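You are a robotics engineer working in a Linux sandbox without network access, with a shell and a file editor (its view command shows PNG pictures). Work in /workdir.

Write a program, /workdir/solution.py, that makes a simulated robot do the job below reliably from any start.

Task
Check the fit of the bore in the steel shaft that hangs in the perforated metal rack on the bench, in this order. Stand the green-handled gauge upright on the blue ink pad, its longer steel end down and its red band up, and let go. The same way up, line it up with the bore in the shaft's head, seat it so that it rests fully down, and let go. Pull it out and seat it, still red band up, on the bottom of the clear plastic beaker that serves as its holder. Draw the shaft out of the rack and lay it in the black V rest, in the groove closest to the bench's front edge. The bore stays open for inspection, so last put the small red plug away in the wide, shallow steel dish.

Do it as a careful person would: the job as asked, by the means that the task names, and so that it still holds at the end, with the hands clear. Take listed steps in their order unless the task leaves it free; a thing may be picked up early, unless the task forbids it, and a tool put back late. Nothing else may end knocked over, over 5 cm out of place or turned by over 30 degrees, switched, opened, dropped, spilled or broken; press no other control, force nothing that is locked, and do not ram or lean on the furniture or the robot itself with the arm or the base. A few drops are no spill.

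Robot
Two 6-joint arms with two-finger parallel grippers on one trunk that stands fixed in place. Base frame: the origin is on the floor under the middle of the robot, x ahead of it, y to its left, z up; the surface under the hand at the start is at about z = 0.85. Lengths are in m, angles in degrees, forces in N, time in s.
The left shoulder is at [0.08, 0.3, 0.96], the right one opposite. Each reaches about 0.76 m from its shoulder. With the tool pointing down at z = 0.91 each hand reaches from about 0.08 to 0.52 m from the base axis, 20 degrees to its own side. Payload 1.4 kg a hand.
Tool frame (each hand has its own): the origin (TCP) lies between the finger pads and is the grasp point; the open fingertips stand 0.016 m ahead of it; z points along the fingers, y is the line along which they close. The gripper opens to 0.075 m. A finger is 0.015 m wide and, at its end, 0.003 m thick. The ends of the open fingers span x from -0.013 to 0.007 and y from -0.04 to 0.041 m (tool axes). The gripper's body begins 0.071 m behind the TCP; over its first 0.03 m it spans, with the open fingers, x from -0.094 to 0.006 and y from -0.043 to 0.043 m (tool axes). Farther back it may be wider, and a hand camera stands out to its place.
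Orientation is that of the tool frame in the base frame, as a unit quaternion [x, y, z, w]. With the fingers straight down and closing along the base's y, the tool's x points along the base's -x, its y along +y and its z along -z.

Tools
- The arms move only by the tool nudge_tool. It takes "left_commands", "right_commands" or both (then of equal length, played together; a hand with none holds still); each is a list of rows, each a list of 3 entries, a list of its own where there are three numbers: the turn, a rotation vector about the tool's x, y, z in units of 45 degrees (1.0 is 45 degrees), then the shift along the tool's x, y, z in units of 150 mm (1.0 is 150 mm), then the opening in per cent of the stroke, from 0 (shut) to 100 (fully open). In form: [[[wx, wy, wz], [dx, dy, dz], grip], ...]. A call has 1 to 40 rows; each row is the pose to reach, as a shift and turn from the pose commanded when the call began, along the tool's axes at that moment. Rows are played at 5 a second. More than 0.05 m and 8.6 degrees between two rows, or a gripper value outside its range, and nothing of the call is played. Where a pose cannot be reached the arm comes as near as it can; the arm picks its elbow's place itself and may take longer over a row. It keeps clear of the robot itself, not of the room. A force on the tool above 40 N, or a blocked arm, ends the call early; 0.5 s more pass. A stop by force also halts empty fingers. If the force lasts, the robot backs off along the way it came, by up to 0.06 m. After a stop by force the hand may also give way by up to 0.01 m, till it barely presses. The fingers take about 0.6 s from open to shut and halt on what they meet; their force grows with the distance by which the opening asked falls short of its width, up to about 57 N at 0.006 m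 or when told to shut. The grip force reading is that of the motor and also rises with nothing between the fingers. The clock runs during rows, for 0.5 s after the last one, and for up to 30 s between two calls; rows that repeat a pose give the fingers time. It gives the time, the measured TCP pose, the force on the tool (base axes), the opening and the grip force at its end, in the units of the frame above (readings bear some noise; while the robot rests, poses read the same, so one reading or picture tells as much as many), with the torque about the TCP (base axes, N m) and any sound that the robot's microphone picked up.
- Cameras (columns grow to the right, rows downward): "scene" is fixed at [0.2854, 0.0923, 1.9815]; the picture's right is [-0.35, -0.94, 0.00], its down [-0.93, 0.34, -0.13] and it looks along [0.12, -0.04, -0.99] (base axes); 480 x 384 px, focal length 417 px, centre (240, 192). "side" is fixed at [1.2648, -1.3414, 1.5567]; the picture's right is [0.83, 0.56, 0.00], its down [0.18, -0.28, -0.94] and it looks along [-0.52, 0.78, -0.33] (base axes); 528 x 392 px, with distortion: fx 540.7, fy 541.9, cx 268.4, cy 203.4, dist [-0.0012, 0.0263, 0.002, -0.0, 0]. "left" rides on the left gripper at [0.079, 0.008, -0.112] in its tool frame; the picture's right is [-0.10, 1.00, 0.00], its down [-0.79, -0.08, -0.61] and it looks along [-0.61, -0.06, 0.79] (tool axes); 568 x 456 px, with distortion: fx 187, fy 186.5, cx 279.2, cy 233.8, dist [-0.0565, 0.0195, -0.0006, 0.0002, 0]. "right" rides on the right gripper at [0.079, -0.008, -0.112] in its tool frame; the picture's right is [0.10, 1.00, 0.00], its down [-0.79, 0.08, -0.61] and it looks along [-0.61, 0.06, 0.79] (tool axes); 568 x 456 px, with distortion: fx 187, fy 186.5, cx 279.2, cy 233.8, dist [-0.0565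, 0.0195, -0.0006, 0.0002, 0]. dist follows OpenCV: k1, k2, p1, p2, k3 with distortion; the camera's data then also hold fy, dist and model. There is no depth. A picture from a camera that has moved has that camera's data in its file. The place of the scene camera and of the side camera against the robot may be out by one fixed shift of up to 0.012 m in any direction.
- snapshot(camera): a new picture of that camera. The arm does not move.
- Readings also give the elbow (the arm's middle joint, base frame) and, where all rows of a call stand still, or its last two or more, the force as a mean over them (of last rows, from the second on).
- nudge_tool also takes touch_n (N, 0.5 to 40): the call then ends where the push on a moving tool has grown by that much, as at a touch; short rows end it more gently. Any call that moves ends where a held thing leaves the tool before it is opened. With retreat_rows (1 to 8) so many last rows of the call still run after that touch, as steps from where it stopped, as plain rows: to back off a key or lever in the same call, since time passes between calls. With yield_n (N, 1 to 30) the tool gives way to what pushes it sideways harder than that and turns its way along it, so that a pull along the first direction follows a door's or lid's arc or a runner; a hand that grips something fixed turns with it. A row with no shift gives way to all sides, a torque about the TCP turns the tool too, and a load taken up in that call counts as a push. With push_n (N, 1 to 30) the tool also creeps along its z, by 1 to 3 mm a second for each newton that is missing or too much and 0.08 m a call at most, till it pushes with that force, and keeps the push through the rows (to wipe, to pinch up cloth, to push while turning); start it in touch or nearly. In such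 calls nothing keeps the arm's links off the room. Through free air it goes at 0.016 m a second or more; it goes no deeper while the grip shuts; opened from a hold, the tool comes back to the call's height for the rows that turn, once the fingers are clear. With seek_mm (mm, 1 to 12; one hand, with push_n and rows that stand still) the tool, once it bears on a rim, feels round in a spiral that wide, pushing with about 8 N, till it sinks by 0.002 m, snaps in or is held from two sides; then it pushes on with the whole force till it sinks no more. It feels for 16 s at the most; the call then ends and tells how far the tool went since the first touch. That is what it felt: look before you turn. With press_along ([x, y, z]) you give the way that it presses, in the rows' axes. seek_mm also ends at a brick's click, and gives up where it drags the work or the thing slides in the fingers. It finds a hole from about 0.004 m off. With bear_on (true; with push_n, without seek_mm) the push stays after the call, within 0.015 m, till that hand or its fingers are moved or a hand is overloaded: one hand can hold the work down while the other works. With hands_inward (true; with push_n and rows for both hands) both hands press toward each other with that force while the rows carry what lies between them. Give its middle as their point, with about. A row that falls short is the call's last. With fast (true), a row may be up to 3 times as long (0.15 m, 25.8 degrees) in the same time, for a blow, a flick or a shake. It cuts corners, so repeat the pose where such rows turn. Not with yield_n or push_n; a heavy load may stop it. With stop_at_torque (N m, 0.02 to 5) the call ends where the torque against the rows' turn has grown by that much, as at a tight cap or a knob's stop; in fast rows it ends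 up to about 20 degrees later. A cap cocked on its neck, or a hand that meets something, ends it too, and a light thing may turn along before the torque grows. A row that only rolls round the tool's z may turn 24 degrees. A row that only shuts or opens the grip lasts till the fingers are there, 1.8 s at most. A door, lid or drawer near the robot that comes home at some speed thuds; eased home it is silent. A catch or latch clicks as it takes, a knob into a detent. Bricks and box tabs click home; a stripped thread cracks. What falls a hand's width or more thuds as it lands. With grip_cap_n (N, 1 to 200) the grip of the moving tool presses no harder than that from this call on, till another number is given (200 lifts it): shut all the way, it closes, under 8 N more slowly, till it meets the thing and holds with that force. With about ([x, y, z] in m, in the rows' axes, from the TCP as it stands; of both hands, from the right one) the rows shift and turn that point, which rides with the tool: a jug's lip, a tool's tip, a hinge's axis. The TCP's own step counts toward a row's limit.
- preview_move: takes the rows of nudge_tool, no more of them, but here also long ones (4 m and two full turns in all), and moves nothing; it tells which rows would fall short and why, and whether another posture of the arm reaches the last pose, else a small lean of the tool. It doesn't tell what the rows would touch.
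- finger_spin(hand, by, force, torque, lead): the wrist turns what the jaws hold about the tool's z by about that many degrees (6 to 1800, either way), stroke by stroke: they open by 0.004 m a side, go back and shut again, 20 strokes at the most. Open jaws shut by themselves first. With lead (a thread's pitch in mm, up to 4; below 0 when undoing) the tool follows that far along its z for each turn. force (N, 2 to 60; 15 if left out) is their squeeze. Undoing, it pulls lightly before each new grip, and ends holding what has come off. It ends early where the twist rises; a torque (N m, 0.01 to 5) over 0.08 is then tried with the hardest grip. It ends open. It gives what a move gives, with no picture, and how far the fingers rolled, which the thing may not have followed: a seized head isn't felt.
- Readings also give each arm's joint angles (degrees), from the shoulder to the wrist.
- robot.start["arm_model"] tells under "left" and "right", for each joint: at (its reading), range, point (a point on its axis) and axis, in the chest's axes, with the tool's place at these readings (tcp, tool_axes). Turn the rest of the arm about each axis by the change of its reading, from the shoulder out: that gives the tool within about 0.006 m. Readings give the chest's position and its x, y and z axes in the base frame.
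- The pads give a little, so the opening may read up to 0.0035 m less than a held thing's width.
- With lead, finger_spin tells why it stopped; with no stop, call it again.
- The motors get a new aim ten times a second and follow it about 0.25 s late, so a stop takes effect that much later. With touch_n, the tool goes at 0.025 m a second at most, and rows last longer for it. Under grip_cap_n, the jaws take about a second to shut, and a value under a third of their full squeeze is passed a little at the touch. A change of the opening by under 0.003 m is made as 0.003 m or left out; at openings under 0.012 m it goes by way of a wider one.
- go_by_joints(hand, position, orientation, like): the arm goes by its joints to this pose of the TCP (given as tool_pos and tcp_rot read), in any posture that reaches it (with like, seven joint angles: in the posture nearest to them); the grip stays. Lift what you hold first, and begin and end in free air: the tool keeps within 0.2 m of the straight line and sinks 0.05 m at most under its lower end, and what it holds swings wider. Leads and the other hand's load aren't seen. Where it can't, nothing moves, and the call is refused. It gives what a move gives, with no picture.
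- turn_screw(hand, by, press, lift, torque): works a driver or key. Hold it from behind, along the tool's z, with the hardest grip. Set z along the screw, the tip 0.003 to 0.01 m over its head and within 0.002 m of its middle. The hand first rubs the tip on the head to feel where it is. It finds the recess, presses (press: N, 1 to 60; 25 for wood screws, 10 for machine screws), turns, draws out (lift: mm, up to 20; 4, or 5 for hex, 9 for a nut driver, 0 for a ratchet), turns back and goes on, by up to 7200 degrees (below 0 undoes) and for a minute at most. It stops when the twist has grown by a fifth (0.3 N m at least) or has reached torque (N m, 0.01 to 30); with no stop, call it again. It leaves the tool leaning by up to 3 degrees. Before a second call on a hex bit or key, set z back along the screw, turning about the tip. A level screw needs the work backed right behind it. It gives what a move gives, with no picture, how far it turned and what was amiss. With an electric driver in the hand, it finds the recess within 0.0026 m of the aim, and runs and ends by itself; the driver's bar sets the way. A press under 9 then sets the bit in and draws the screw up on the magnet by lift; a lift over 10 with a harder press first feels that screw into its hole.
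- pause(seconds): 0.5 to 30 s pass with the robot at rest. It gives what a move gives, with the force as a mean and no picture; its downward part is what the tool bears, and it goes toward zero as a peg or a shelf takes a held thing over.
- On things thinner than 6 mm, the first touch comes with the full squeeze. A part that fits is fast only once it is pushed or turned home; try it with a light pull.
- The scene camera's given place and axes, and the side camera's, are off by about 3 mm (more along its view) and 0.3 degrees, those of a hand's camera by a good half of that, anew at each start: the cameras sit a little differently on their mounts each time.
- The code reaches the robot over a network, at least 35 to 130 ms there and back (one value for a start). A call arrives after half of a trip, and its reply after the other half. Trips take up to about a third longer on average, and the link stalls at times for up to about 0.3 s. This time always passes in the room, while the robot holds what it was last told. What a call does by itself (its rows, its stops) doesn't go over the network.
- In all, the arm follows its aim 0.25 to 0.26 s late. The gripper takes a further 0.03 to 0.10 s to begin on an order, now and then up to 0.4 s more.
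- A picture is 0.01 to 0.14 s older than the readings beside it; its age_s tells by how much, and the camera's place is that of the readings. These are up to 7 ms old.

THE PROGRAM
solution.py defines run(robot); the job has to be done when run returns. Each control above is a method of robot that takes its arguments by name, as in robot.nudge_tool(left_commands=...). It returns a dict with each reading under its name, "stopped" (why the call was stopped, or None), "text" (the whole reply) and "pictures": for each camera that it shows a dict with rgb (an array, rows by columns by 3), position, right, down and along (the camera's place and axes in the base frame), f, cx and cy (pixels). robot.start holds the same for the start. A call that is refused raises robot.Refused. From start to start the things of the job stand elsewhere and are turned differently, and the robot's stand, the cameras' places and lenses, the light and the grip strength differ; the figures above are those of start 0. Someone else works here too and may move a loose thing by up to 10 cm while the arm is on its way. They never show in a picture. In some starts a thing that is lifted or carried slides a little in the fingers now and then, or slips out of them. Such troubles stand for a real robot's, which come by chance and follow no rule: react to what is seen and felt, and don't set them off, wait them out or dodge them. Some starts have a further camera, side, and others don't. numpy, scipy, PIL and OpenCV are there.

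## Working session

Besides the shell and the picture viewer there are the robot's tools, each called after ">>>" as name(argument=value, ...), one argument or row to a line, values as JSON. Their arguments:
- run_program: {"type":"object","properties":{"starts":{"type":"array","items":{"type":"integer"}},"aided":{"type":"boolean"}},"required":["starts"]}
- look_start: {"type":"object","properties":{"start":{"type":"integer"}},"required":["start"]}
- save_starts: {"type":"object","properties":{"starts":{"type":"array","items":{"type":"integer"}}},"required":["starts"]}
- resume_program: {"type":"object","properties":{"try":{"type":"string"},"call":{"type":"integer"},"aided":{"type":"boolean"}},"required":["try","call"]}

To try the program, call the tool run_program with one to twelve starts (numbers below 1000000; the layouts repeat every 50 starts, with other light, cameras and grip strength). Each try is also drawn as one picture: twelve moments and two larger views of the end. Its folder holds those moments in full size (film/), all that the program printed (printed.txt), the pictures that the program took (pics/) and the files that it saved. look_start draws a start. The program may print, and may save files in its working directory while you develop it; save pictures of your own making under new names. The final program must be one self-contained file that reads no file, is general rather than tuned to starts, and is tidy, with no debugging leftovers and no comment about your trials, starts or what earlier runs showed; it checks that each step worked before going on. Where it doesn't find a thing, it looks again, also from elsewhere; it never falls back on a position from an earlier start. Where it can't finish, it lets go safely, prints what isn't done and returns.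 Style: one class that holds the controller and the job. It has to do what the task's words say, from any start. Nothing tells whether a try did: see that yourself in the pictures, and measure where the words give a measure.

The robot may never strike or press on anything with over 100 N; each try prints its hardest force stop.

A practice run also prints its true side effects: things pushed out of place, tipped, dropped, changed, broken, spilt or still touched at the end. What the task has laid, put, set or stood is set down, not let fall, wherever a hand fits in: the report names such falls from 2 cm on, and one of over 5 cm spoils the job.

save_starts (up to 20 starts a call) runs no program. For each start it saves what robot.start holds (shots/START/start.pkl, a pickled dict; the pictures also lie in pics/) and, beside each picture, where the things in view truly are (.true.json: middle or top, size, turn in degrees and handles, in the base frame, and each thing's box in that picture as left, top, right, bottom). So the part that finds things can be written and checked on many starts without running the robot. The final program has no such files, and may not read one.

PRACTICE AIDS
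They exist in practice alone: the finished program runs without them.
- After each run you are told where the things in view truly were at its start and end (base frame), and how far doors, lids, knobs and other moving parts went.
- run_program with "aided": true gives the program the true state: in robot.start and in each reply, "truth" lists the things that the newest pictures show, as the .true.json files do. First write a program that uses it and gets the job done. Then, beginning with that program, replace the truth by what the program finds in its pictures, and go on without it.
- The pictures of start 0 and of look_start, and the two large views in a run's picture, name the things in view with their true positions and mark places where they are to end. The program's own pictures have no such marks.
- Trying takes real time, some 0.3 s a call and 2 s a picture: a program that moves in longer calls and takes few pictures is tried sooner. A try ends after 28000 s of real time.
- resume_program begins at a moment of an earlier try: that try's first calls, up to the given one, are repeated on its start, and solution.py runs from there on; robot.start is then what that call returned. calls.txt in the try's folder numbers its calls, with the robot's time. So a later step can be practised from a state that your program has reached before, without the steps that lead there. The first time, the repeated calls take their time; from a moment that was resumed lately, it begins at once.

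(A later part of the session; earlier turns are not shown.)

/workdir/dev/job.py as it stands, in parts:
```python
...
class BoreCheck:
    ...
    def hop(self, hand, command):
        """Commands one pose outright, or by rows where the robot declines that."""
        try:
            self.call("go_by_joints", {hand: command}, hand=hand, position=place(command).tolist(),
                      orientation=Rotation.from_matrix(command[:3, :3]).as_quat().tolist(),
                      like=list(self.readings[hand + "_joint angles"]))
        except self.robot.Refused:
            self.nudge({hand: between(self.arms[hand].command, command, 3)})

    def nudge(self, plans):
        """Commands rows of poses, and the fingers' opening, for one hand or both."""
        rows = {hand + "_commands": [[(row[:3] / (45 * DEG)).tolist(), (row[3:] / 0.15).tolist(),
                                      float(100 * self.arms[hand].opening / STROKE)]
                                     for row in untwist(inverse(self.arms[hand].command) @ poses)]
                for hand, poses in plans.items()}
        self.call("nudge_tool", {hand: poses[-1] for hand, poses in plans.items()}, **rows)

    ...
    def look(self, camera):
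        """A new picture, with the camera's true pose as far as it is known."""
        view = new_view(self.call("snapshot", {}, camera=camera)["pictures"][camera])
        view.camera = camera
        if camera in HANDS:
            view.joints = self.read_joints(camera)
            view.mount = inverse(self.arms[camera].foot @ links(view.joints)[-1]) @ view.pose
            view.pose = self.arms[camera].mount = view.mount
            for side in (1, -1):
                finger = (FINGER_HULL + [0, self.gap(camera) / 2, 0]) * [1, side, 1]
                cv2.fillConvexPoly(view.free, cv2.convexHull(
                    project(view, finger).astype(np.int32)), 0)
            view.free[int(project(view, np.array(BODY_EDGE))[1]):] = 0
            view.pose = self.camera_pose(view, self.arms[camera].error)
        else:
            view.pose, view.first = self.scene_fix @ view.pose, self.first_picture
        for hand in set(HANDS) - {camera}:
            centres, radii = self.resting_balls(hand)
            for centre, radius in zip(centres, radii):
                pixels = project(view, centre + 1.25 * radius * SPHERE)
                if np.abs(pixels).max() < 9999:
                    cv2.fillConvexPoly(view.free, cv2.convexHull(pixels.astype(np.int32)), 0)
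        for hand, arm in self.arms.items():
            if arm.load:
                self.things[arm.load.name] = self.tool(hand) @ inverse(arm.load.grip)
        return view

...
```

>>> run_program(
  starts=[159,110,111,112,113,114,115,116,117,118,119,120],
)

```text
start 159: the program ran to its end; ended at 1671 s after 660 calls; force stops 0; side effects: none; picture: runs/053_start159/film.png
truly, at the start (base frame, m): green plug gauge middle [0.447, -0.02, 0.863], turned -90.0 degrees; ink pad top [0.443, -0.251, 0.864], turned 163.0 degrees; shaft bore at A4 top [0.65, 0.032, 0.999], turned -90.0 degrees; beaker top [0.534, -0.093, 0.854], turned 13.0 degrees; steel shaft middle [0.65, 0.032, 0.948], turned -16.0 degrees; black V rest front groove top [0.61, -0.3, 0.868], turned -90.0 degrees; red bore plug middle [0.402, 0.082, 0.867], turned -136.0 degrees; steel parts dish middle [0.482, 0.347, 0.871], turned 91.0 degrees; ink pad middle [0.433, -0.286, 0.858], turned 163.0 degrees; right bench drawer middle [0.483, -0.429, 0.74], slid to 0.0 (shut 0.0, open 0.34); plastic beaker middle [0.534, -0.093, 0.893], turned 13.0 degrees; left bench drawer middle [0.483, 0.47, 0.74], slid to 0.0 (shut 0.0, open 0.34); leak tester start button middle [0.61, 0.528, 0.886], slid to -0.0 (shut 0.0, open 0.004); leak tester power switch middle [0.607, 0.577, 0.879], turned to 0.0 degrees (shut 0.0, open 90.0); route card middle [0.66, -0.65, 0.85], turned -86.0 degrees
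truly, at the end (base frame, m): green plug gauge middle [0.534, -0.09, 0.922], turned -175.0 degrees; ink pad top [0.443, -0.251, 0.864], turned 163.0 degrees; shaft bore at A4 top [0.683, -0.292, 0.885], turned -31.0 degrees; beaker top [0.534, -0.093, 0.854], turned 13.0 degrees; steel shaft middle [0.725, -0.265, 0.896], turned -58.0 degrees; black V rest front groove top [0.61, -0.3, 0.868], turned -90.0 degrees; red bore plug middle [0.402, 0.082, 0.867], turned -136.0 degrees; steel parts dish middle [0.482, 0.347, 0.871], turned 91.0 degrees; ink pad middle [0.433, -0.286, 0.858], turned 163.0 degrees
truly, parts that move: right bench drawer slides from 0 (shut) to 340 (open) mm: 0 at the start, 0 to 0 on the way, 0 at the end; left bench drawer slides from 0 (shut) to 340 (open) mm: 0 at the start, 0 to 0 on the way, 0 at the end; leak tester start button slides from 0 (shut) to 4 (open) mm: -0 at the start, -0 to -0 on the way, -0 at the end; leak tester power switch turns from 0 (shut) to 90 (open) degrees: 0 at the start, 0 to 0 on the way, 0 at the end; red sealing clamp turns from 0 (shut) to 100 (open) degrees: 100 at the start, 100 to 100 on the way, 100 at the end; clamp wedge bolt slides from 0 (shut) to 72 (open) mm: 0 at the start, 0 to 0 on the way, 0 at the end
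Setback: the gauge isn't where it was.
Setback: a move ended early: stopped (right hand): the held thing left the tool; the commanded pose is now the measured one.
Setback: the shaft isn't seen.
Setback: the shaft isn't seen.
Setback: the shaft isn't seen.
Setback: the shaft isn't seen.
Setback: the shaft isn't seen.
Setback: the shaft isn't seen.
Setback: the shaft isn't seen.
Setback: the shaft isn't seen.
Setback: the shaft isn't seen.
Setback: the shaft isn't seen.
Not done: lay the shaft in the V rest's front groove.
Not done: put the plug in the dish.
Not seen at the end: the shaft.

start 110: the program ran to its end; ended at 609 s after 350 calls; force stops 0; side effects: none; picture: runs/053_start110/film.png
truly, at the start (base frame, m): green plug gauge middle [0.447, -0.02, 0.863], turned -90.0 degrees; ink pad top [0.503, -0.211, 0.864], turned 123.0 degrees; shaft bore at A4 top [0.65, 0.032, 0.999], turned -90.0 degrees; beaker top [0.519, -0.092, 0.854], turned -87.0 degrees; steel shaft middle [0.65, 0.032, 0.948], turned -16.0 degrees; black V rest front groove top [0.61, -0.3, 0.868], turned -90.0 degrees; red bore plug middle [0.535, 0.208, 0.867], turned -68.0 degrees; steel parts dish middle [0.379, 0.142, 0.871], turned 3.0 degrees; ink pad middle [0.472, -0.23, 0.858], turned 123.0 degrees; right bench drawer middle [0.483, -0.429, 0.74], slid to 0.0 (shut 0.0, open 0.34); left bench drawer middle [0.483, 0.47, 0.74], slid to 0.0 (shut 0.0, open 0.34); plastic beaker middle [0.519, -0.092, 0.893], turned -87.0 degrees; leak tester start button middle [0.61, 0.528, 0.886], slid to -0.0 (shut 0.0, open 0.004); leak tester power switch middle [0.607, 0.577, 0.879], turned to 0.0 degrees (shut 0.0, open 90.0); route card middle [0.66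, -0.65, 0.85], turned -86.0 degrees
truly, at the end (base frame, m): green plug gauge middle [0.521, -0.098, 0.922], turned 128.0 degrees; ink pad top [0.503, -0.211, 0.864], turned 123.0 degrees; shaft bore at A4 top [0.61, -0.348, 0.888], turned -180.0 degrees; beaker top [0.519, -0.092, 0.854], turned -87.0 degrees; steel shaft middle [0.61, -0.297, 0.888], turned -180.0 degrees; black V rest front groove top [0.61, -0.3, 0.868], turned -90.0 degrees; red bore plug middle [0.38, 0.139, 0.881], turned -89.0 degrees; steel parts dish middle [0.379, 0.142, 0.871], turned 3.0 degrees; leak tester start button middle [0.61, 0.528, 0.886], slid to -0.0 (shut 0.0, open 0.004); leak tester power switch middle [0.607, 0.577, 0.879], turned to 0.0 degrees (shut 0.0, open 90.0)
truly, parts that move: right bench drawer slides from 0 (shut) to 340 (open) mm: 0 at the start, 0 to 0 on the way, 0 at the end; left bench drawer slides from 0 (shut) to 340 (open) mm: 0 at the start, 0 to 0 on the way, 0 at the end; leak tester start button slides from 0 (shut) to 4 (open) mm: -0 at the start, -0 to -0 on the way, -0 at the end; leak tester power switch turns from 0 (shut) to 90 (open) degrees: 0 at the start, 0 to 0 on the way, 0 at the end; clamp wedge bolt slides from 0 (shut) to 72 (open) mm: 0 at the start, 0 to 0 on the way, 0 at the end; red sealing clamp turns from 0 (shut) to 100 (open) degrees: 100 at the start, 100 to 100 on the way, 100 at the end
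Setback: a move ended early: stopped (left hand): the held thing left the tool; the commanded pose is now the measured one.
All steps are done.

start 111: the program ran to its end; ended at 1302 s after 545 calls; force stops 0; side effects: none; picture: runs/053_start111/film.png
truly, at the start (base frame, m): green plug gauge middle [0.447, -0.07, 0.863], turned -90.0 degrees; ink pad top [0.454, -0.319, 0.864], turned 98.0 degrees; shaft bore at A4 top [0.65, -0.018, 0.999], turned -90.0 degrees; beaker top [0.442, -0.167, 0.854], turned 21.0 degrees; steel shaft middle [0.65, -0.018, 0.948], turned -16.0 degrees; black V rest front groove top [0.61, -0.35, 0.868], turned -90.0 degrees; red bore plug middle [0.56, 0.048, 0.867], turned 31.0 degrees; steel parts dish middle [0.418, 0.044, 0.871], turned 175.0 degrees; ink pad middle [0.418, -0.324, 0.858], turned 98.0 degrees; plastic beaker middle [0.442, -0.167, 0.893], turned 21.0 degrees; left bench drawer middle [0.483, 0.42, 0.74], slid to 0.0 (shut 0.0, open 0.34); right bench drawer middle [0.483, -0.479, 0.74], slid to 0.0 (shut 0.0, open 0.34); leak tester start button middle [0.61, 0.478, 0.886], slid to -0.0 (shut 0.0, open 0.004); leak tester power switch middle [0.607, 0.527, 0.879], turned to 0.0 degrees (shut 0.0, open 90.0)
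truly, at the end (base frame, m): green plug gauge middle [0.439, -0.168, 0.922], turned -178.0 degrees; ink pad top [0.454, -0.319, 0.864], turned 97.0 degrees; shaft bore at A4 top [0.61, -0.397, 0.888], turned -180.0 degrees; beaker top [0.442, -0.167, 0.854], turned 21.0 degrees; steel shaft middle [0.61, -0.346, 0.888], turned -180.0 degrees; black V rest front groove top [0.61, -0.35, 0.868], turned -90.0 degrees; red bore plug middle [0.56, 0.048, 0.867], turned 31.0 degrees; steel parts dish middle [0.481, 0.112, 0.871], turned 172.0 degrees; ink pad middle [0.418, -0.324, 0.858], turned 97.0 degrees; leak tester power switch middle [0.607, 0.527, 0.879], turned to 0.0 degrees (shut 0.0, open 90.0); leak tester start button middle [0.61, 0.478, 0.886], slid to -0.0 (shut 0.0, open 0.004)
truly, parts that move: left bench drawer slides from 0 (shut) to 340 (open) mm: 0 at the start, 0 to 0 on the way, 0 at the end; right bench drawer slides from 0 (shut) to 340 (open) mm: 0 at the start, 0 to 0 on the way, 0 at the end; leak tester start button slides from 0 (shut) to 4 (open) mm: -0 at the start, -0 to -0 on the way, -0 at the end; leak tester power switch turns from 0 (shut) to 90 (open) degrees: 0 at the start, 0 to 0 on the way, 0 at the end; laser marker door turns from 0 (shut) to 115 (open) degrees: 0 at the start, 0 to 0 on the way, 0 at the end; clamp wedge bolt slides from 0 (shut) to 72 (open) mm: 0 at the start, 0 to 0 on the way, 0 at the end; red sealing clamp turns from 0 (shut) to 100 (open) degrees: 100 at the start, 100 to 100 on the way, 100 at the end
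Setback: the plug isn't where it was.
Setback: no grip serves to move the plug.
Setback: no grip serves to move the plug.
Setback: no grip serves to move the plug.
Setback: no grip serves to move the plug.
Setback: no grip serves to move the plug.
Setback: no grip serves to move the plug.
Setback: no grip serves to move the plug.
Setback: no grip serves to move the plug.
Setback: no grip serves to move the plug.
Setback: no grip serves to move the plug.
Setback: no grip serves to move the plug.
Not done: put the plug in the dish.

start 112: the program ran to its end; ended at 683 s after 390 calls; force stops 0; side effects: none; picture: runs/053_start112/film.png
truly, at the start (base frame, m): green plug gauge middle [0.497, -0.07, 0.863], turned -90.0 degrees; ink pad top [0.568, -0.358, 0.864], turned 132.0 degrees; shaft bore at A4 top [0.7, -0.018, 0.999], turned -90.0 degrees; beaker top [0.572, -0.168, 0.854], turned -77.0 degrees; steel shaft middle [0.7, -0.018, 0.948], turned -16.0 degrees; black V rest front groove top [0.66, -0.35, 0.868], turned -90.0 degrees; red bore plug middle [0.516, -0.013, 0.867], turned 128.0 degrees; steel parts dish middle [0.521, 0.257, 0.871], turned 0.0 degrees; ink pad middle [0.541, -0.382, 0.858], turned 132.0 degrees; plastic beaker middle [0.572, -0.168, 0.893], turned -77.0 degrees; left bench drawer middle [0.533, 0.42, 0.74], slid to 0.0 (shut 0.0, open 0.34); right bench drawer middle [0.533, -0.479, 0.74], slid to 0.0 (shut 0.0, open 0.34); leak tester start button middle [0.66, 0.478, 0.886], slid to -0.0 (shut 0.0, open 0.004); leak tester power switch middle [0.657, 0.527, 0.879], turned to 0.0 degrees (shut 0.0, open 90.0)
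truly, at the end (base frame, m): green plug gauge middle [0.575, -0.168, 0.922], turned 158.0 degrees; ink pad top [0.568, -0.358, 0.864], turned 132.0 degrees; shaft bore at A4 top [0.66, -0.399, 0.888], turned -180.0 degrees; beaker top [0.572, -0.168, 0.854], turned -77.0 degrees; steel shaft middle [0.66, -0.348, 0.888], turned -180.0 degrees; black V rest front groove top [0.66, -0.35, 0.868], turned -90.0 degrees; red bore plug middle [0.519, 0.26, 0.881], turned 160.0 degrees; steel parts dish middle [0.521, 0.257, 0.871], turned 0.0 degrees; ink pad middle [0.541, -0.382, 0.858], turned 132.0 degrees
truly, parts that move: left bench drawer slides from 0 (shut) to 340 (open) mm: 0 at the start, 0 to 0 on the way, 0 at the end; right bench drawer slides from 0 (shut) to 340 (open) mm: 0 at the start, 0 to 0 on the way, 0 at the end; leak tester start button slides from 0 (shut) to 4 (open) mm: -0 at the start, -0 to -0 on the way, -0 at the end; leak tester power switch turns from 0 (shut) to 90 (open) degrees: 0 at the start, 0 to 0 on the way, 0 at the end; clamp wedge bolt slides from 0 (shut) to 72 (open) mm: 0 at the start, 0 to 0 on the way, 0 at the end; red sealing clamp turns from 0 (shut) to 100 (open) degrees: 100 at the start, 100 to 100 on the way, 100 at the end; laser marker door turns from 0 (shut) to 115 (open) degrees: 0 at the start, 0 to 0 on the way, 0 at the end
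Setback: a move ended early: stopped (left hand): the held thing left the tool; the commanded pose is now the measured one.
Setback: a move ended early: stopped (left hand): the held thing left the tool; the commanded pose is now the measured one.
All steps are done.

start 113: the program ran to its end; ended at 484 s after 315 calls; force stops 0; side effects: none; picture: runs/053_start113/film.png
truly, at the start (base frame, m): green plug gauge middle [0.497, -0.02, 0.863], turned -90.0 degrees; ink pad top [0.499, -0.379, 0.864], turned -43.0 degrees; shaft bore at A4 top [0.7, 0.032, 0.999], turned -90.0 degrees; beaker top [0.406, -0.129, 0.854], turned -2.0 degrees; steel shaft middle [0.7, 0.032, 0.948], turned -16.0 degrees; black V rest front groove top [0.66, -0.3, 0.868], turned -90.0 degrees; red bore plug middle [0.616, 0.018, 0.867], turned -155.0 degrees; steel parts dish middle [0.489, 0.202, 0.871], turned 40.0 degrees; ink pad middle [0.524, -0.353, 0.858], turned -43.0 degrees; plastic beaker middle [0.406, -0.129, 0.893], turned -2.0 degrees; right bench drawer middle [0.533, -0.429, 0.74], slid to 0.0 (shut 0.0, open 0.34); left bench drawer middle [0.533, 0.47, 0.74], slid to 0.0 (shut 0.0, open 0.34); leak tester start button middle [0.66, 0.528, 0.886], slid to -0.0 (shut 0.0, open 0.004); leak tester power switch middle [0.657, 0.577, 0.879], turned to 0.0 degrees (shut 0.0, open 90.0)
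truly, at the end (base frame, m): green plug gauge middle [0.405, -0.131, 0.922], turned -171.0 degrees; ink pad top [0.499, -0.379, 0.864], turned -43.0 degrees; shaft bore at A4 top [0.66, -0.346, 0.888], turned 180.0 degrees; beaker top [0.406, -0.129, 0.854], turned -2.0 degrees; steel shaft middle [0.66, -0.295, 0.888], turned 180.0 degrees; black V rest front groove top [0.66, -0.3, 0.868], turned -90.0 degrees; red bore plug middle [0.49, 0.202, 0.881], turned -133.0 degrees; steel parts dish middle [0.489, 0.202, 0.871], turned 40.0 degrees; ink pad middle [0.524, -0.353, 0.858], turned -43.0 degrees
truly, parts that move: right bench drawer slides from 0 (shut) to 340 (open) mm: 0 at the start, 0 to 0 on the way, 0 at the end; left bench drawer slides from 0 (shut) to 340 (open) mm: 0 at the start, 0 to 0 on the way, 0 at the end; leak tester start button slides from 0 (shut) to 4 (open) mm: -0 at the start, -0 to -0 on the way, -0 at the end; leak tester power switch turns from 0 (shut) to 90 (open) degrees: 0 at the start, 0 to 0 on the way, 0 at the end; clamp wedge bolt slides from 0 (shut) to 72 (open) mm: 0 at the start, 0 to 0 on the way, 0 at the end; red sealing clamp turns from 0 (shut) to 100 (open) degrees: 100 at the start, 100 to 100 on the way, 100 at the end
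All steps are done.

start 114: the program ran to its end; ended at 597 s after 347 calls; force stops 0; side effects: none; picture: runs/053_start114/film.png
truly, at the start (base frame, m): green plug gauge middle [0.497, 0.03, 0.863], turned -90.0 degrees; ink pad top [0.509, -0.335, 0.864], turned -22.0 degrees; shaft bore at A4 top [0.7, 0.082, 0.999], turned -90.0 degrees; beaker top [0.553, -0.072, 0.854], turned -128.0 degrees; steel shaft middle [0.7, 0.082, 0.948], turned -16.0 degrees; black V rest front groove top [0.66, -0.25, 0.868], turned -90.0 degrees; red bore plug middle [0.482, 0.082, 0.867], turned 6.0 degrees; steel parts dish middle [0.554, 0.349, 0.871], turned 151.0 degrees; ink pad middle [0.522, -0.301, 0.858], turned -22.0 degrees; right bench drawer middle [0.533, -0.379, 0.74], slid to 0.0 (shut 0.0, open 0.34); plastic beaker middle [0.553, -0.072, 0.893], turned -128.0 degrees; left bench drawer middle [0.533, 0.52, 0.74], slid to 0.0 (shut 0.0, open 0.34); leak tester start button middle [0.66, 0.578, 0.886], slid to -0.0 (shut 0.0, open 0.004); leak tester power switch middle [0.657, 0.627, 0.879], turned to 0.0 degrees (shut 0.0, open 90.0); route card middle [0.71, -0.6, 0.85], turned -86.0 degrees
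truly, at the end (base frame, m): green plug gauge middle [0.551, -0.073, 0.922], turned -149.0 degrees; ink pad top [0.509, -0.335, 0.864], turned -22.0 degrees; shaft bore at A4 top [0.66, -0.299, 0.888], turned 180.0 degrees; beaker top [0.553, -0.072, 0.854], turned -128.0 degrees; steel shaft middle [0.66, -0.248, 0.888], turned -180.0 degrees; black V rest front groove top [0.66, -0.25, 0.868], turned -90.0 degrees; red bore plug middle [0.554, 0.349, 0.881], turned 37.0 degrees; steel parts dish middle [0.554, 0.349, 0.871], turned 151.0 degrees; ink pad middle [0.522, -0.301, 0.858], turned -22.0 degrees
truly, parts that move: right bench drawer slides from 0 (shut) to 340 (open) mm: 0 at the start, 0 to 0 on the way, 0 at the end; left bench drawer slides from 0 (shut) to 340 (open) mm: 0 at the start, 0 to 0 on the way, 0 at the end; leak tester start button slides from 0 (shut) to 4 (open) mm: -0 at the start, -0 to -0 on the way, -0 at the end; leak tester power switch turns from 0 (shut) to 90 (open) degrees: 0 at the start, 0 to 0 on the way, 0 at the end; clamp wedge bolt slides from 0 (shut) to 72 (open) mm: 0 at the start, 0 to 0 on the way, 0 at the end
Setback: the gauge isn't where it was.
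All steps are done.

start 115: the program ran to its end; ended at 677 s after 420 calls; force stops 0; side effects: none; picture: runs/053_start115/film.png
truly, at the start (base frame, m): green plug gauge middle [0.497, -0.07, 0.863], turned -90.0 degrees; ink pad top [0.56, -0.501, 0.864], turned 2.0 degrees; shaft bore at A4 top [0.7, -0.018, 0.999], turned -90.0 degrees; beaker top [0.442, -0.31, 0.854], turned 128.0 degrees; steel shaft middle [0.7, -0.018, 0.948], turned -16.0 degrees; black V rest front groove top [0.66, -0.35, 0.868], turned -90.0 degrees; red bore plug middle [0.622, 0.044, 0.867], turned 81.0 degrees; steel parts dish middle [0.488, 0.247, 0.871], turned 12.0 degrees; plastic beaker middle [0.442, -0.31, 0.893], turned 128.0 degrees; left bench drawer middle [0.533, 0.42, 0.74], slid to 0.0 (shut 0.0, open 0.34); ink pad middle [0.559, -0.465, 0.858], turned 2.0 degrees; right bench drawer middle [0.533, -0.479, 0.74], slid to 0.0 (shut 0.0, open 0.34); leak tester start button middle [0.66, 0.478, 0.886], slid to -0.0 (shut 0.0, open 0.004); leak tester power switch middle [0.657, 0.527, 0.879], turned to 0.0 degrees (shut 0.0, open 90.0)
truly, at the end (base frame, m): green plug gauge middle [0.439, -0.31, 0.922], turned 140.0 degrees; ink pad top [0.56, -0.501, 0.864], turned 2.0 degrees; shaft bore at A4 top [0.66, -0.395, 0.888], turned -180.0 degrees; beaker top [0.442, -0.31, 0.854], turned 128.0 degrees; steel shaft middle [0.66, -0.344, 0.888], turned -180.0 degrees; black V rest front groove top [0.66, -0.35, 0.868], turned -90.0 degrees; red bore plug middle [0.491, 0.246, 0.881], turned 103.0 degrees; steel parts dish middle [0.488, 0.247, 0.871], turned 12.0 degrees; plastic beaker middle [0.442, -0.31, 0.892], turned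 128.0 degrees; ink pad middle [0.559, -0.465, 0.858], turned 2.0 degrees
truly, parts that move: left bench drawer slides from 0 (shut) to 340 (open) mm: 0 at the start, 0 to 0 on the way, 0 at the end; right bench drawer slides from 0 (shut) to 340 (open) mm: 0 at the start, 0 to 0 on the way, 0 at the end; leak tester start button slides from 0 (shut) to 4 (open) mm: -0 at the start, -0 to -0 on the way, -0 at the end; leak tester power switch turns from 0 (shut) to 90 (open) degrees: 0 at the start, 0 to 0 on the way, 0 at the end; clamp wedge bolt slides from 0 (shut) to 72 (open) mm: 0 at the start, 0 to 0 on the way, 0 at the end; red sealing clamp turns from 0 (shut) to 100 (open) degrees: 100 at the start, 100 to 100 on the way, 100 at the end; kitchen scale tare button slides from 0 (shut) to 2 (open) mm: -0 at the start, -0 to -0 on the way, -0 at the end; laser marker door turns from 0 (shut) to 115 (open) degrees: 0 at the start, 0 to 0 on the way, 0 at the end
Setback: a move ended early: stopped in row 1 (right hand): the held thing left the tool; the commanded pose is now the measured one.
All steps are done.

start 116: the program ran to its end; ended at 868 s after 542 calls; force stops 0; side effects: none; picture: runs/053_start116/film.png
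truly, at the start (base frame, m): green plug gauge middle [0.447, 0.08, 0.863], turned -90.0 degrees; ink pad top [0.427, -0.293, 0.864], turned -74.0 degrees; shaft bore at A4 top [0.65, 0.132, 0.999], turned -90.0 degrees; beaker top [0.481, -0.014, 0.854], turned -92.0 degrees; steel shaft middle [0.65, 0.132, 0.948], turned -16.0 degrees; black V rest front groove top [0.61, -0.2, 0.868], turned -90.0 degrees; red bore plug middle [0.465, 0.253, 0.867], turned 34.0 degrees; steel parts dish middle [0.416, 0.403, 0.871], turned -101.0 degrees; ink pad middle [0.462, -0.283, 0.858], turned -74.0 degrees; right bench drawer middle [0.483, -0.329, 0.74], slid to 0.0 (shut 0.0, open 0.34); plastic beaker middle [0.481, -0.014, 0.893], turned -92.0 degrees; left bench drawer middle [0.483, 0.57, 0.74], slid to 0.0 (shut 0.0, open 0.34); route card middle [0.66, -0.55, 0.85], turned -86.0 degrees; leak tester start button middle [0.61, 0.628, 0.886], slid to -0.0 (shut 0.0, open 0.004)
truly, at the end (base frame, m): green plug gauge middle [0.479, -0.012, 0.922], turned -123.0 degrees; ink pad top [0.427, -0.293, 0.864], turned -74.0 degrees; shaft bore at A4 top [0.61, -0.248, 0.888], turned 180.0 degrees; beaker top [0.481, -0.014, 0.854], turned -91.0 degrees; steel shaft middle [0.609, -0.197, 0.888], turned -179.0 degrees; black V rest front groove top [0.61, -0.2, 0.868], turned -90.0 degrees; red bore plug middle [0.413, 0.403, 0.881], turned 56.0 degrees; steel parts dish middle [0.416, 0.403, 0.871], turned -100.0 degrees; leak tester start button middle [0.61, 0.628, 0.886], slid to -0.0 (shut 0.0, open 0.004); ink pad middle [0.462, -0.283, 0.858], turned -74.0 degrees; leak tester power switch middle [0.607, 0.677, 0.879], turned to 0.0 degrees (shut 0.0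, open 90.0)
truly, parts that move: right bench drawer slides from 0 (shut) to 340 (open) mm: 0 at the start, 0 to 0 on the way, 0 at the end; left bench drawer slides from 0 (shut) to 340 (open) mm: 0 at the start, 0 to 0 on the way, 0 at the end; leak tester start button slides from 0 (shut) to 4 (open) mm: -0 at the start, -0 to -0 on the way, -0 at the end; leak tester power switch turns from 0 (shut) to 90 (open) degrees: 0 at the start, 0 to 0 on the way, 0 at the end; clamp wedge bolt slides from 0 (shut) to 72 (open) mm: 0 at the start, 0 to 0 on the way, 0 at the end; red sealing clamp turns from 0 (shut) to 100 (open) degrees: 100 at the start, 100 to 100 on the way, 100 at the end; laser marker door turns from 0 (shut) to 115 (open) degrees: 0 at the start, 0 to 0 on the way, 0 at the end; laser marker start button slides from 0 (shut) to 4 (open) mm: -0 at the start, -0 to -0 on the way, -0 at the end
Setback: a move ended early: stopped in row 5 (left hand): the held thing left the tool; the commanded pose is now the measured one.
Setback: the gauge doesn't go down.
Setback: a move ended early: stopped in row 5 (right hand): the arm was blocked; the commanded pose is now the measured one.
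Setback: a move ended early: stopped in row 3 (right hand): the arm was blocked; the commanded pose is now the measured one.
Setback: a move ended early: stopped in row 3 (right hand): the arm was blocked; the commanded pose is now the measured one.
Setback: a move ended early: stopped in row 3 (right hand): the arm was blocked; the commanded pose is now the measured one.
Setback: a move ended early: stopped in row 3 (right hand): the arm was blocked; the commanded pose is now the measured one.
Setback: a move ended early: stopped in row 3 (right hand): the arm was blocked; the commanded pose is now the measured one.
All steps are done.

start 117: the program ran to its end; ended at 1187 s after 436 calls; force stops 0; side effects: none; picture: runs/053_start117/film.png
truly, at the start (base frame, m): green plug gauge middle [0.497, 0.03, 0.863], turned -90.0 degrees; ink pad top [0.482, -0.375, 0.864], turned -13.0 degrees; shaft bore at A4 top [0.7, 0.082, 0.999], turned -90.0 degrees; beaker top [0.484, -0.103, 0.854], turned -59.0 degrees; steel shaft middle [0.7, 0.082, 0.948], turned -16.0 degrees; black V rest front groove top [0.66, -0.25, 0.868], turned -90.0 degrees; red bore plug middle [0.629, 0.194, 0.867], turned 6.0 degrees; steel parts dish middle [0.478, 0.395, 0.871], turned -4.0 degrees; ink pad middle [0.49, -0.34, 0.858], turned -13.0 degrees; right bench drawer middle [0.533, -0.379, 0.74], slid to 0.0 (shut 0.0, open 0.34); plastic beaker middle [0.484, -0.103, 0.893], turned -59.0 degrees; left bench drawer middle [0.533, 0.52, 0.74], slid to 0.0 (shut 0.0, open 0.34); route card middle [0.71, -0.6, 0.85], turned -86.0 degrees; leak tester start button middle [0.66, 0.578, 0.886], slid to -0.0 (shut 0.0, open 0.004)
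truly, at the end (base frame, m): green plug gauge middle [0.484, -0.107, 0.922], turned -107.0 degrees; ink pad top [0.482, -0.375, 0.864], turned -13.0 degrees; shaft bore at A4 top [0.7, 0.082, 0.999], turned -90.0 degrees; beaker top [0.484, -0.103, 0.854], turned -59.0 degrees; steel shaft middle [0.7, 0.082, 0.948], turned -16.0 degrees; black V rest front groove top [0.66, -0.25, 0.868], turned -90.0 degrees; red bore plug middle [0.629, 0.194, 0.867], turned 6.0 degrees; steel parts dish middle [0.478, 0.395, 0.871], turned -4.0 degrees; ink pad middle [0.49, -0.34, 0.858], turned -13.0 degrees
truly, parts that move: right bench drawer slides from 0 (shut) to 340 (open) mm: 0 at the start, 0 to 0 on the way, 0 at the end; left bench drawer slides from 0 (shut) to 340 (open) mm: 0 at the start, 0 to 0 on the way, 0 at the end; leak tester start button slides from 0 (shut) to 4 (open) mm: -0 at the start, -0 to -0 on the way, -0 at the end; clamp wedge bolt slides from 0 (shut) to 72 (open) mm: 0 at the start, 0 to 0 on the way, 0 at the end; leak tester power switch turns from 0 (shut) to 90 (open) degrees: 0 at the start, 0 to 0 on the way, 0 at the end; laser marker door turns from 0 (shut) to 115 (open) degrees: 0 at the start, 0 to 0 on the way, 0 at the end; red sealing clamp turns from 0 (shut) to 100 (open) degrees: 100 at the start, 100 to 100 on the way, 100 at the end; laser marker power switch turns from 0 (shut) to 90 (open) degrees: 0 at the start, 0 to 0 on the way, 0 at the end
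Setback: the gauge isn't seen in the left hand.
Setback: no grip serves to move the shaft.
Setback: no grip serves to move the shaft.
Setback: no grip serves to move the shaft.
Setback: no grip serves to move the shaft.
Setback: no grip serves to move the shaft.
Setback: no grip serves to move the shaft.
Setback: no grip serves to move the shaft.
Setback: no grip serves to move the shaft.
Setback: no grip serves to move the shaft.
Setback: no grip serves to move the shaft.
Setback: no grip serves to move the shaft.
Not done: lay the shaft in the V rest's front groove.
Not done: put the plug in the dish.

start 118: the program ran to its end; ended at 605 s after 332 calls; force stops 0; side effects: none; picture: runs/053_start118/film.png
truly, at the start (base frame, m): green plug gauge middle [0.397, -0.07, 0.863], turned -90.0 degrees; ink pad top [0.372, -0.449, 0.864], turned 41.0 degrees; shaft bore at A4 top [0.6, -0.018, 0.999], turned -90.0 degrees; beaker top [0.351, -0.248, 0.854], turned -32.0 degrees; steel shaft middle [0.6, -0.018, 0.948], turned -16.0 degrees; black V rest front groove top [0.56, -0.35, 0.868], turned -90.0 degrees; red bore plug middle [0.507, -0.037, 0.867], turned -87.0 degrees; steel parts dish middle [0.457, 0.176, 0.871], turned 2.0 degrees; plastic beaker middle [0.351, -0.248, 0.893], turned -32.0 degrees; ink pad middle [0.348, -0.422, 0.858], turned 41.0 degrees; left bench drawer middle [0.433, 0.42, 0.74], slid to 0.0 (shut 0.0, open 0.34); right bench drawer middle [0.433, -0.479, 0.74], slid to 0.0 (shut 0.0, open 0.34); leak tester start button middle [0.56, 0.478, 0.886], slid to -0.0 (shut 0.0, open 0.004); leak tester power switch middle [0.557, 0.527, 0.879], turned to 0.0 degrees (shut 0.0, open 90.0)
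truly, at the end (base frame, m): green plug gauge middle [0.349, -0.25, 0.922], turned -144.0 degrees; ink pad top [0.372, -0.449, 0.864], turned 41.0 degrees; shaft bore at A4 top [0.56, -0.396, 0.888], turned 180.0 degrees; beaker top [0.351, -0.248, 0.854], turned -33.0 degrees; steel shaft middle [0.559, -0.345, 0.888], turned -179.0 degrees; black V rest front groove top [0.56, -0.35, 0.868], turned -90.0 degrees; red bore plug middle [0.46, 0.175, 0.881], turned -79.0 degrees; steel parts dish middle [0.457, 0.176, 0.871], turned 2.0 degrees; ink pad middle [0.348, -0.422, 0.858], turned 41.0 degrees; leak tester power switch middle [0.557, 0.527, 0.879], turned to 0.0 degrees (shut 0.0, open 90.0); laser marker door middle [0.64, 0.709, 1.061], turned to 0.0 degrees (shut 0.0, open 115.0); plastic beaker middle [0.351, -0.248, 0.892], turned -33.0 degrees; right bench drawer middle [0.433, -0.479, 0.74], slid to 0.0 (shut 0.0, open 0.34)
truly, parts that move: left bench drawer slides from 0 (shut) to 340 (open) mm: 0 at the start, 0 to 0 on the way, 0 at the end; right bench drawer slides from 0 (shut) to 340 (open) mm: 0 at the start, 0 to 0 on the way, 0 at the end; leak tester start button slides from 0 (shut) to 4 (open) mm: -0 at the start, -0 to -0 on the way, -0 at the end; leak tester power switch turns from 0 (shut) to 90 (open) degrees: 0 at the start, 0 to 0 on the way, 0 at the end; clamp wedge bolt slides from 0 (shut) to 72 (open) mm: 0 at the start, 0 to 0 on the way, 0 at the end; laser marker door turns from 0 (shut) to 115 (open) degrees: 0 at the start, 0 to 0 on the way, 0 at the end; red sealing clamp turns from 0 (shut) to 100 (open) degrees: 100 at the start, 100 to 100 on the way, 100 at the end
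Setback: the gauge isn't where it was.
All steps are done.

start 119: the program ran to its end; ended at 506 s after 308 calls; force stops 0; side effects: none; picture: runs/053_start119/film.png
truly, at the start (base frame, m): green plug gauge middle [0.447, 0.08, 0.863], turned -90.0 degrees; ink pad top [0.359, -0.228, 0.864], turned -56.0 degrees; shaft bore at A4 top [0.65, 0.132, 0.999], turned -90.0 degrees; beaker top [0.553, -0.06, 0.854], turned 74.0 degrees; steel shaft middle [0.65, 0.132, 0.948], turned -16.0 degrees; black V rest front groove top [0.61, -0.2, 0.868], turned -90.0 degrees; red bore plug middle [0.394, 0.13, 0.867], turned 157.0 degrees; steel parts dish middle [0.419, 0.334, 0.871], turned 78.0 degrees; ink pad middle [0.389, -0.208, 0.858], turned -56.0 degrees; right bench drawer middle [0.483, -0.329, 0.74], slid to 0.0 (shut 0.0, open 0.34); plastic beaker middle [0.553, -0.06, 0.893], turned 74.0 degrees; left bench drawer middle [0.483, 0.57, 0.74], slid to 0.0 (shut 0.0, open 0.34); route card middle [0.66, -0.55, 0.85], turned -86.0 degrees; leak tester start button middle [0.61, 0.628, 0.886], slid to -0.0 (shut 0.0, open 0.004)
truly, at the end (base frame, m): green plug gauge middle [0.552, -0.062, 0.922], turned 17.0 degrees; ink pad top [0.359, -0.228, 0.864], turned -56.0 degrees; shaft bore at A4 top [0.61, -0.246, 0.888], turned 142.0 degrees; beaker top [0.553, -0.06, 0.854], turned 75.0 degrees; steel shaft middle [0.611, -0.195, 0.888], turned 179.0 degrees; black V rest front groove top [0.61, -0.2, 0.868], turned -90.0 degrees; red bore plug middle [0.415, 0.332, 0.881], turned -171.0 degrees; steel parts dish middle [0.419, 0.334, 0.871], turned 78.0 degrees
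truly, parts that move: right bench drawer slides from 0 (shut) to 340 (open) mm: 0 at the start, 0 to 0 on the way, 0 at the end; left bench drawer slides from 0 (shut) to 340 (open) mm: 0 at the start, 0 to 0 on the way, 0 at the end; leak tester start button slides from 0 (shut) to 4 (open) mm: -0 at the start, -0 to -0 on the way, -0 at the end; leak tester power switch turns from 0 (shut) to 90 (open) degrees: 0 at the start, 0 to 0 on the way, 0 at the end; clamp wedge bolt slides from 0 (shut) to 72 (open) mm: 0 at the start, 0 to 0 on the way, 0 at the end; red sealing clamp turns from 0 (shut) to 100 (open) degrees: 100 at the start, 100 to 100 on the way, 100 at the end
All steps are done.

start 120: the program ran to its end; ended at 733 s after 430 calls; force stops 0; side effects: none; picture: runs/053_start120/film.png
truly, at the start (base frame, m): green plug gauge middle [0.447, 0.03, 0.863], turned -90.0 degrees; ink pad top [0.422, -0.285, 0.864], turned -143.0 degrees; shaft bore at A4 top [0.65, 0.082, 0.999], turned -90.0 degrees; beaker top [0.4, -0.133, 0.854], turned -97.0 degrees; steel shaft middle [0.65, 0.082, 0.948], turned -16.0 degrees; black V rest front groove top [0.61, -0.25, 0.868], turned -90.0 degrees; red bore plug middle [0.542, 0.254, 0.867], turned -118.0 degrees; steel parts dish middle [0.397, 0.381, 0.871], turned -76.0 degrees; ink pad middle [0.444, -0.314, 0.858], turned -143.0 degrees; plastic beaker middle [0.4, -0.133, 0.893], turned -97.0 degrees; right bench drawer middle [0.483, -0.379, 0.74], slid to 0.0 (shut 0.0, open 0.34); left bench drawer middle [0.483, 0.52, 0.74], slid to 0.0 (shut 0.0, open 0.34); leak tester start button middle [0.61, 0.578, 0.886], slid to -0.0 (shut 0.0, open 0.004); leak tester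 power switch middle [0.607, 0.627, 0.879], turned to 0.0 degrees (shut 0.0, open 90.0); route card middle [0.66, -0.6, 0.85], turned -86.0 degrees
truly, at the end (base frame, m): green plug gauge middle [0.392, -0.133, 0.922], turned -138.0 degrees; ink pad top [0.422, -0.285, 0.864], turned -143.0 degrees; shaft bore at A4 top [0.673, -0.286, 0.893], turned -14.0 degrees; beaker top [0.39, -0.131, 0.854], turned -100.0 degrees; steel shaft middle [0.68, -0.236, 0.899], turned -173.0 degrees; black V rest front groove top [0.61, -0.25, 0.868], turned -90.0 degrees; red bore plug middle [0.542, 0.254, 0.867], turned -118.0 degrees; steel parts dish middle [0.397, 0.381, 0.871], turned -76.0 degrees; ink pad middle [0.444, -0.314, 0.858], turned -143.0 degrees; leak tester start button middle [0.61, 0.578, 0.886], slid to -0.0 (shut 0.0, open 0.004); leak tester power switch middle [0.607, 0.627, 0.879], turned to 0.0 degrees (shut 0.0, open 90.0)
truly, parts that move: right bench drawer slides from 0 (shut) to 340 (open) mm: 0 at the start, 0 to 0 on the way, 0 at the end; left bench drawer slides from 0 (shut) to 340 (open) mm: 0 at the start, 0 to 0 on the way, 0 at the end; leak tester start button slides from 0 (shut) to 4 (open) mm: -0 at the start, -0 to -0 on the way, -0 at the end; leak tester power switch turns from 0 (shut) to 90 (open) degrees: 0 at the start, 0 to 0 on the way, 0 at the end; clamp wedge bolt slides from 0 (shut) to 72 (open) mm: 0 at the start, 0 to 0 on the way, 0 at the end; red sealing clamp turns from 0 (shut) to 100 (open) degrees: 100 at the start, 100 to 100 on the way, 100 at the end
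Setback: a move ended early: stopped in row 7 (left hand): the held thing left the tool; the commanded pose is now the measured one.
Setback: a move ended early: stopped (right hand): the held thing left the tool; the commanded pose is now the measured one.
Setback: the right arm can't reach.
Setback: the right arm can't reach.
Setback: the right arm can't reach.
Setback: the right arm can't reach.
Setback: the right arm can't reach.
Setback: the right arm can't reach.
Setback: the right arm can't reach.
Setback: the right arm can't reach.
Setback: the right arm can't reach.
Setback: the right arm can't reach.
Setback: the right arm can't reach.
Setback: the right arm can't reach.
Setback: the right arm can't reach.
Setback: the right arm can't reach.
Not done: lay the shaft in the V rest's front groove.
Not done: put the plug in the dish.
```

View /workdir/runs/053_start120/film.png

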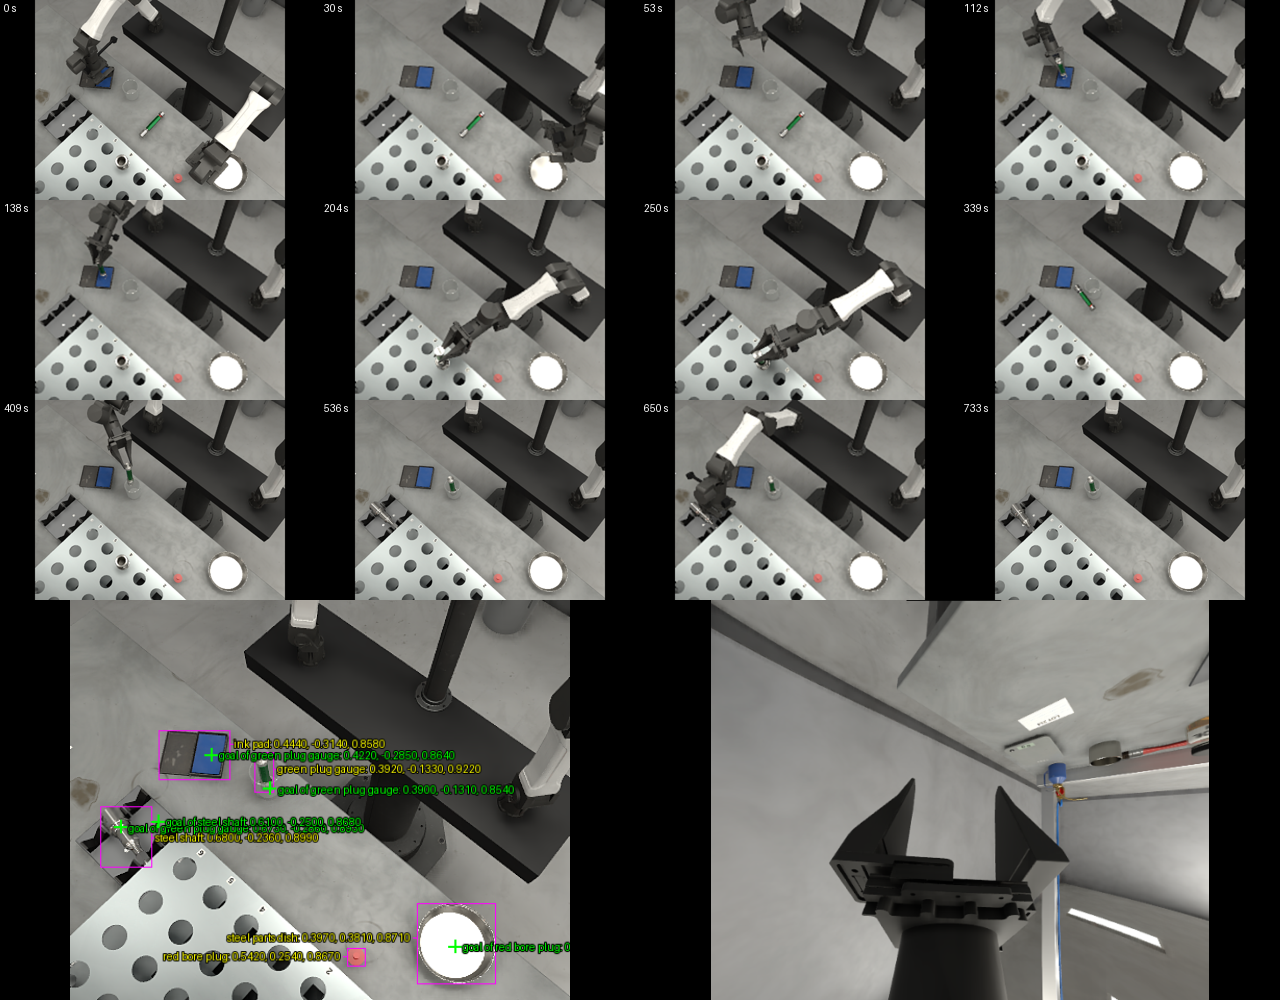

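```bash
cd /workdir; for r in 120 159; do echo == $r; awk '{k=$4; if(k!=p){printf "%s %s %s; ", $1,$2,$4}; p=k}' runs/053_start$r/calls.txt | sed 's/go_by_joints/J/g; s/nudge_tool/N/g; s/snapshot/S/g' | tail -c 1500 | head -c 1500; echo; done; ls runs/053_start120/pics | tail -12 | tr '\n' ' '
```

```text
== 120
1 2.0 N; 4 8.5 J; 6 9.4 S; 8 14.4 N; 10 15.2 S; 11 19.4 N; 13 20.3 S; 14 24.9 N; 16 25.7 S; 17 30.1 N; 19 31.0 S; 20 36.9 N; 23 42.5 S; 24 46.8 N; 26 47.6 S; 27 52.2 N; 29 53.0 S; 30 59.5 N; 32 84.9 S; 33 87.6 N; 36 91.4 J; 41 95.5 N; 43 106.3 S; 45 108.0 N; 47 109.8 J; 49 112.2 N; 53 118.7 S; 55 130.8 N; 56 130.8 S; 57 133.8 N; 61 138.7 J; 63 140.5 N; 66 153.7 S; 67 156.4 N; 68 156.4 S; 69 157.5 N; 77 175.6 S; 78 183.5 N; 80 184.3 S; 81 193.3 N; 83 194.1 S; 84 199.7 N; 87 205.0 J; 94 211.8 N; 97 216.6 J; 116 232.3 N; 120 237.5 S; 122 242.5 N; 123 242.6 S; 124 245.7 N; 126 248.1 J; 160 278.7 N; 161 279.4 J; 163 281.6 N; 166 289.2 S; 167 293.4 N; 169 294.3 S; 170 298.9 N; 172 299.8 S; 173 304.1 N; 175 304.9 S; 176 309.5 N; 178 310.3 S; 179 316.8 N; 182 322.0 S; 183 326.2 N; 185 327.1 S; 186 331.4 N; 188 332.2 S; 189 338.7 N; 191 369.9 S; 192 372.6 N; 195 376.6 J; 199 379.9 N; 201 388.1 S; 203 395.4 N; 205 396.3 S; 206 402.7 N; 209 409.3 S; 211 410.8 N; 214 413.5 J; 219 418.4 N; 223 423.8 S; 225 433.6 N; 227 439.1 S; 228 441.9 N; 230 444.3 J; 259 475.4 N; 260 475.5 S; 261 478.1 N; 262 478.1 S; 263 479.2 N; 270 492.6 J; 311 529.3 N; 314 535.7 S; 315 539.5 N; 317 540.4 S; 318 544.6 N; 320 545.4 S; 321 550.0 N; 323 550.9 S; 324 555.4 N; 326 556.2 S; 327 562.0 N; 330 567.5 S; 331 571.9 N; 333 572.8 S; 334 577.6 N; 336 578.5 S; 337 585.4 N; 340 617.3 S; 341 621.5 N; 345 651.7 S; 346 657.3 N; 348 659.5 J; 423 719.1 N; 426 723.4 J; 428 725.4 N; 
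== 159
; 476 1075.7 S; 477 1081.7 N; 480 1110.0 S; 481 1114.0 N; 484 1119.2 S; 485 1123.0 N; 488 1131.7 S; 489 1139.4 N; 492 1147.6 S; 493 1154.4 N; 496 1163.2 S; 497 1170.9 N; 500 1177.1 S; 501 1182.2 N; 502 1183.2 J; 504 1184.1 S; 505 1188.4 N; 507 1189.2 S; 508 1193.7 N; 510 1194.6 S; 511 1199.3 N; 513 1200.1 S; 514 1206.5 N; 517 1211.9 S; 518 1216.3 N; 520 1217.2 S; 521 1221.9 N; 523 1222.7 S; 524 1229.0 N; 527 1259.3 S; 528 1266.9 N; 531 1273.0 S; 532 1277.8 N; 535 1286.4 S; 536 1293.6 N; 539 1300.1 S; 540 1305.3 N; 541 1306.3 J; 543 1307.2 S; 544 1312.3 N; 546 1313.1 S; 547 1317.4 N; 549 1318.3 S; 550 1323.1 N; 552 1324.0 S; 553 1330.1 N; 556 1335.7 S; 557 1340.0 N; 559 1340.8 S; 560 1345.1 N; 562 1345.9 S; 563 1352.1 N; 566 1382.3 S; 567 1389.9 N; 570 1396.4 S; 571 1401.6 N; 574 1410.6 S; 575 1418.4 N; 578 1424.4 S; 579 1429.2 N; 580 1430.3 J; 582 1431.1 S; 583 1435.4 N; 585 1436.2 S; 586 1440.4 N; 588 1441.3 S; 589 1445.9 N; 591 1446.7 S; 592 1453.0 N; 595 1458.3 S; 596 1462.6 N; 598 1463.5 S; 599 1468.1 N; 601 1469.0 S; 602 1475.0 N; 605 1503.7 S; 606 1507.5 N; 609 1516.3 S; 610 1523.9 N; 613 1530.1 S; 614 1535.1 N; 617 1541.2 S; 618 1546.0 N; 621 1552.1 S; 622 1557.1 N; 623 1558.1 J; 625 1558.9 S; 626 1562.8 N; 628 1563.7 S; 629 1568.2 N; 631 1569.0 S; 632 1573.8 N; 634 1574.7 S; 635 1580.5 N; 638 1586.8 S; 639 1590.9 N; 641 1591.8 S; 642 1597.7 N; 645 1621.9 S; 646 1629.5 N; 649 1635.9 S; 650 1640.9 N; 653 1649.7 S; 654 1657.3 N; 657 1663.7 S; 658 1669.0 N; 659 1670.0 J; 
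362_left.json 362_left.png 367_right.json 367_right.png 370_right.json 370_right.png 373_right.json 373_right.png 378_right.json 378_right.png 384_right.json 384_right.png 
```

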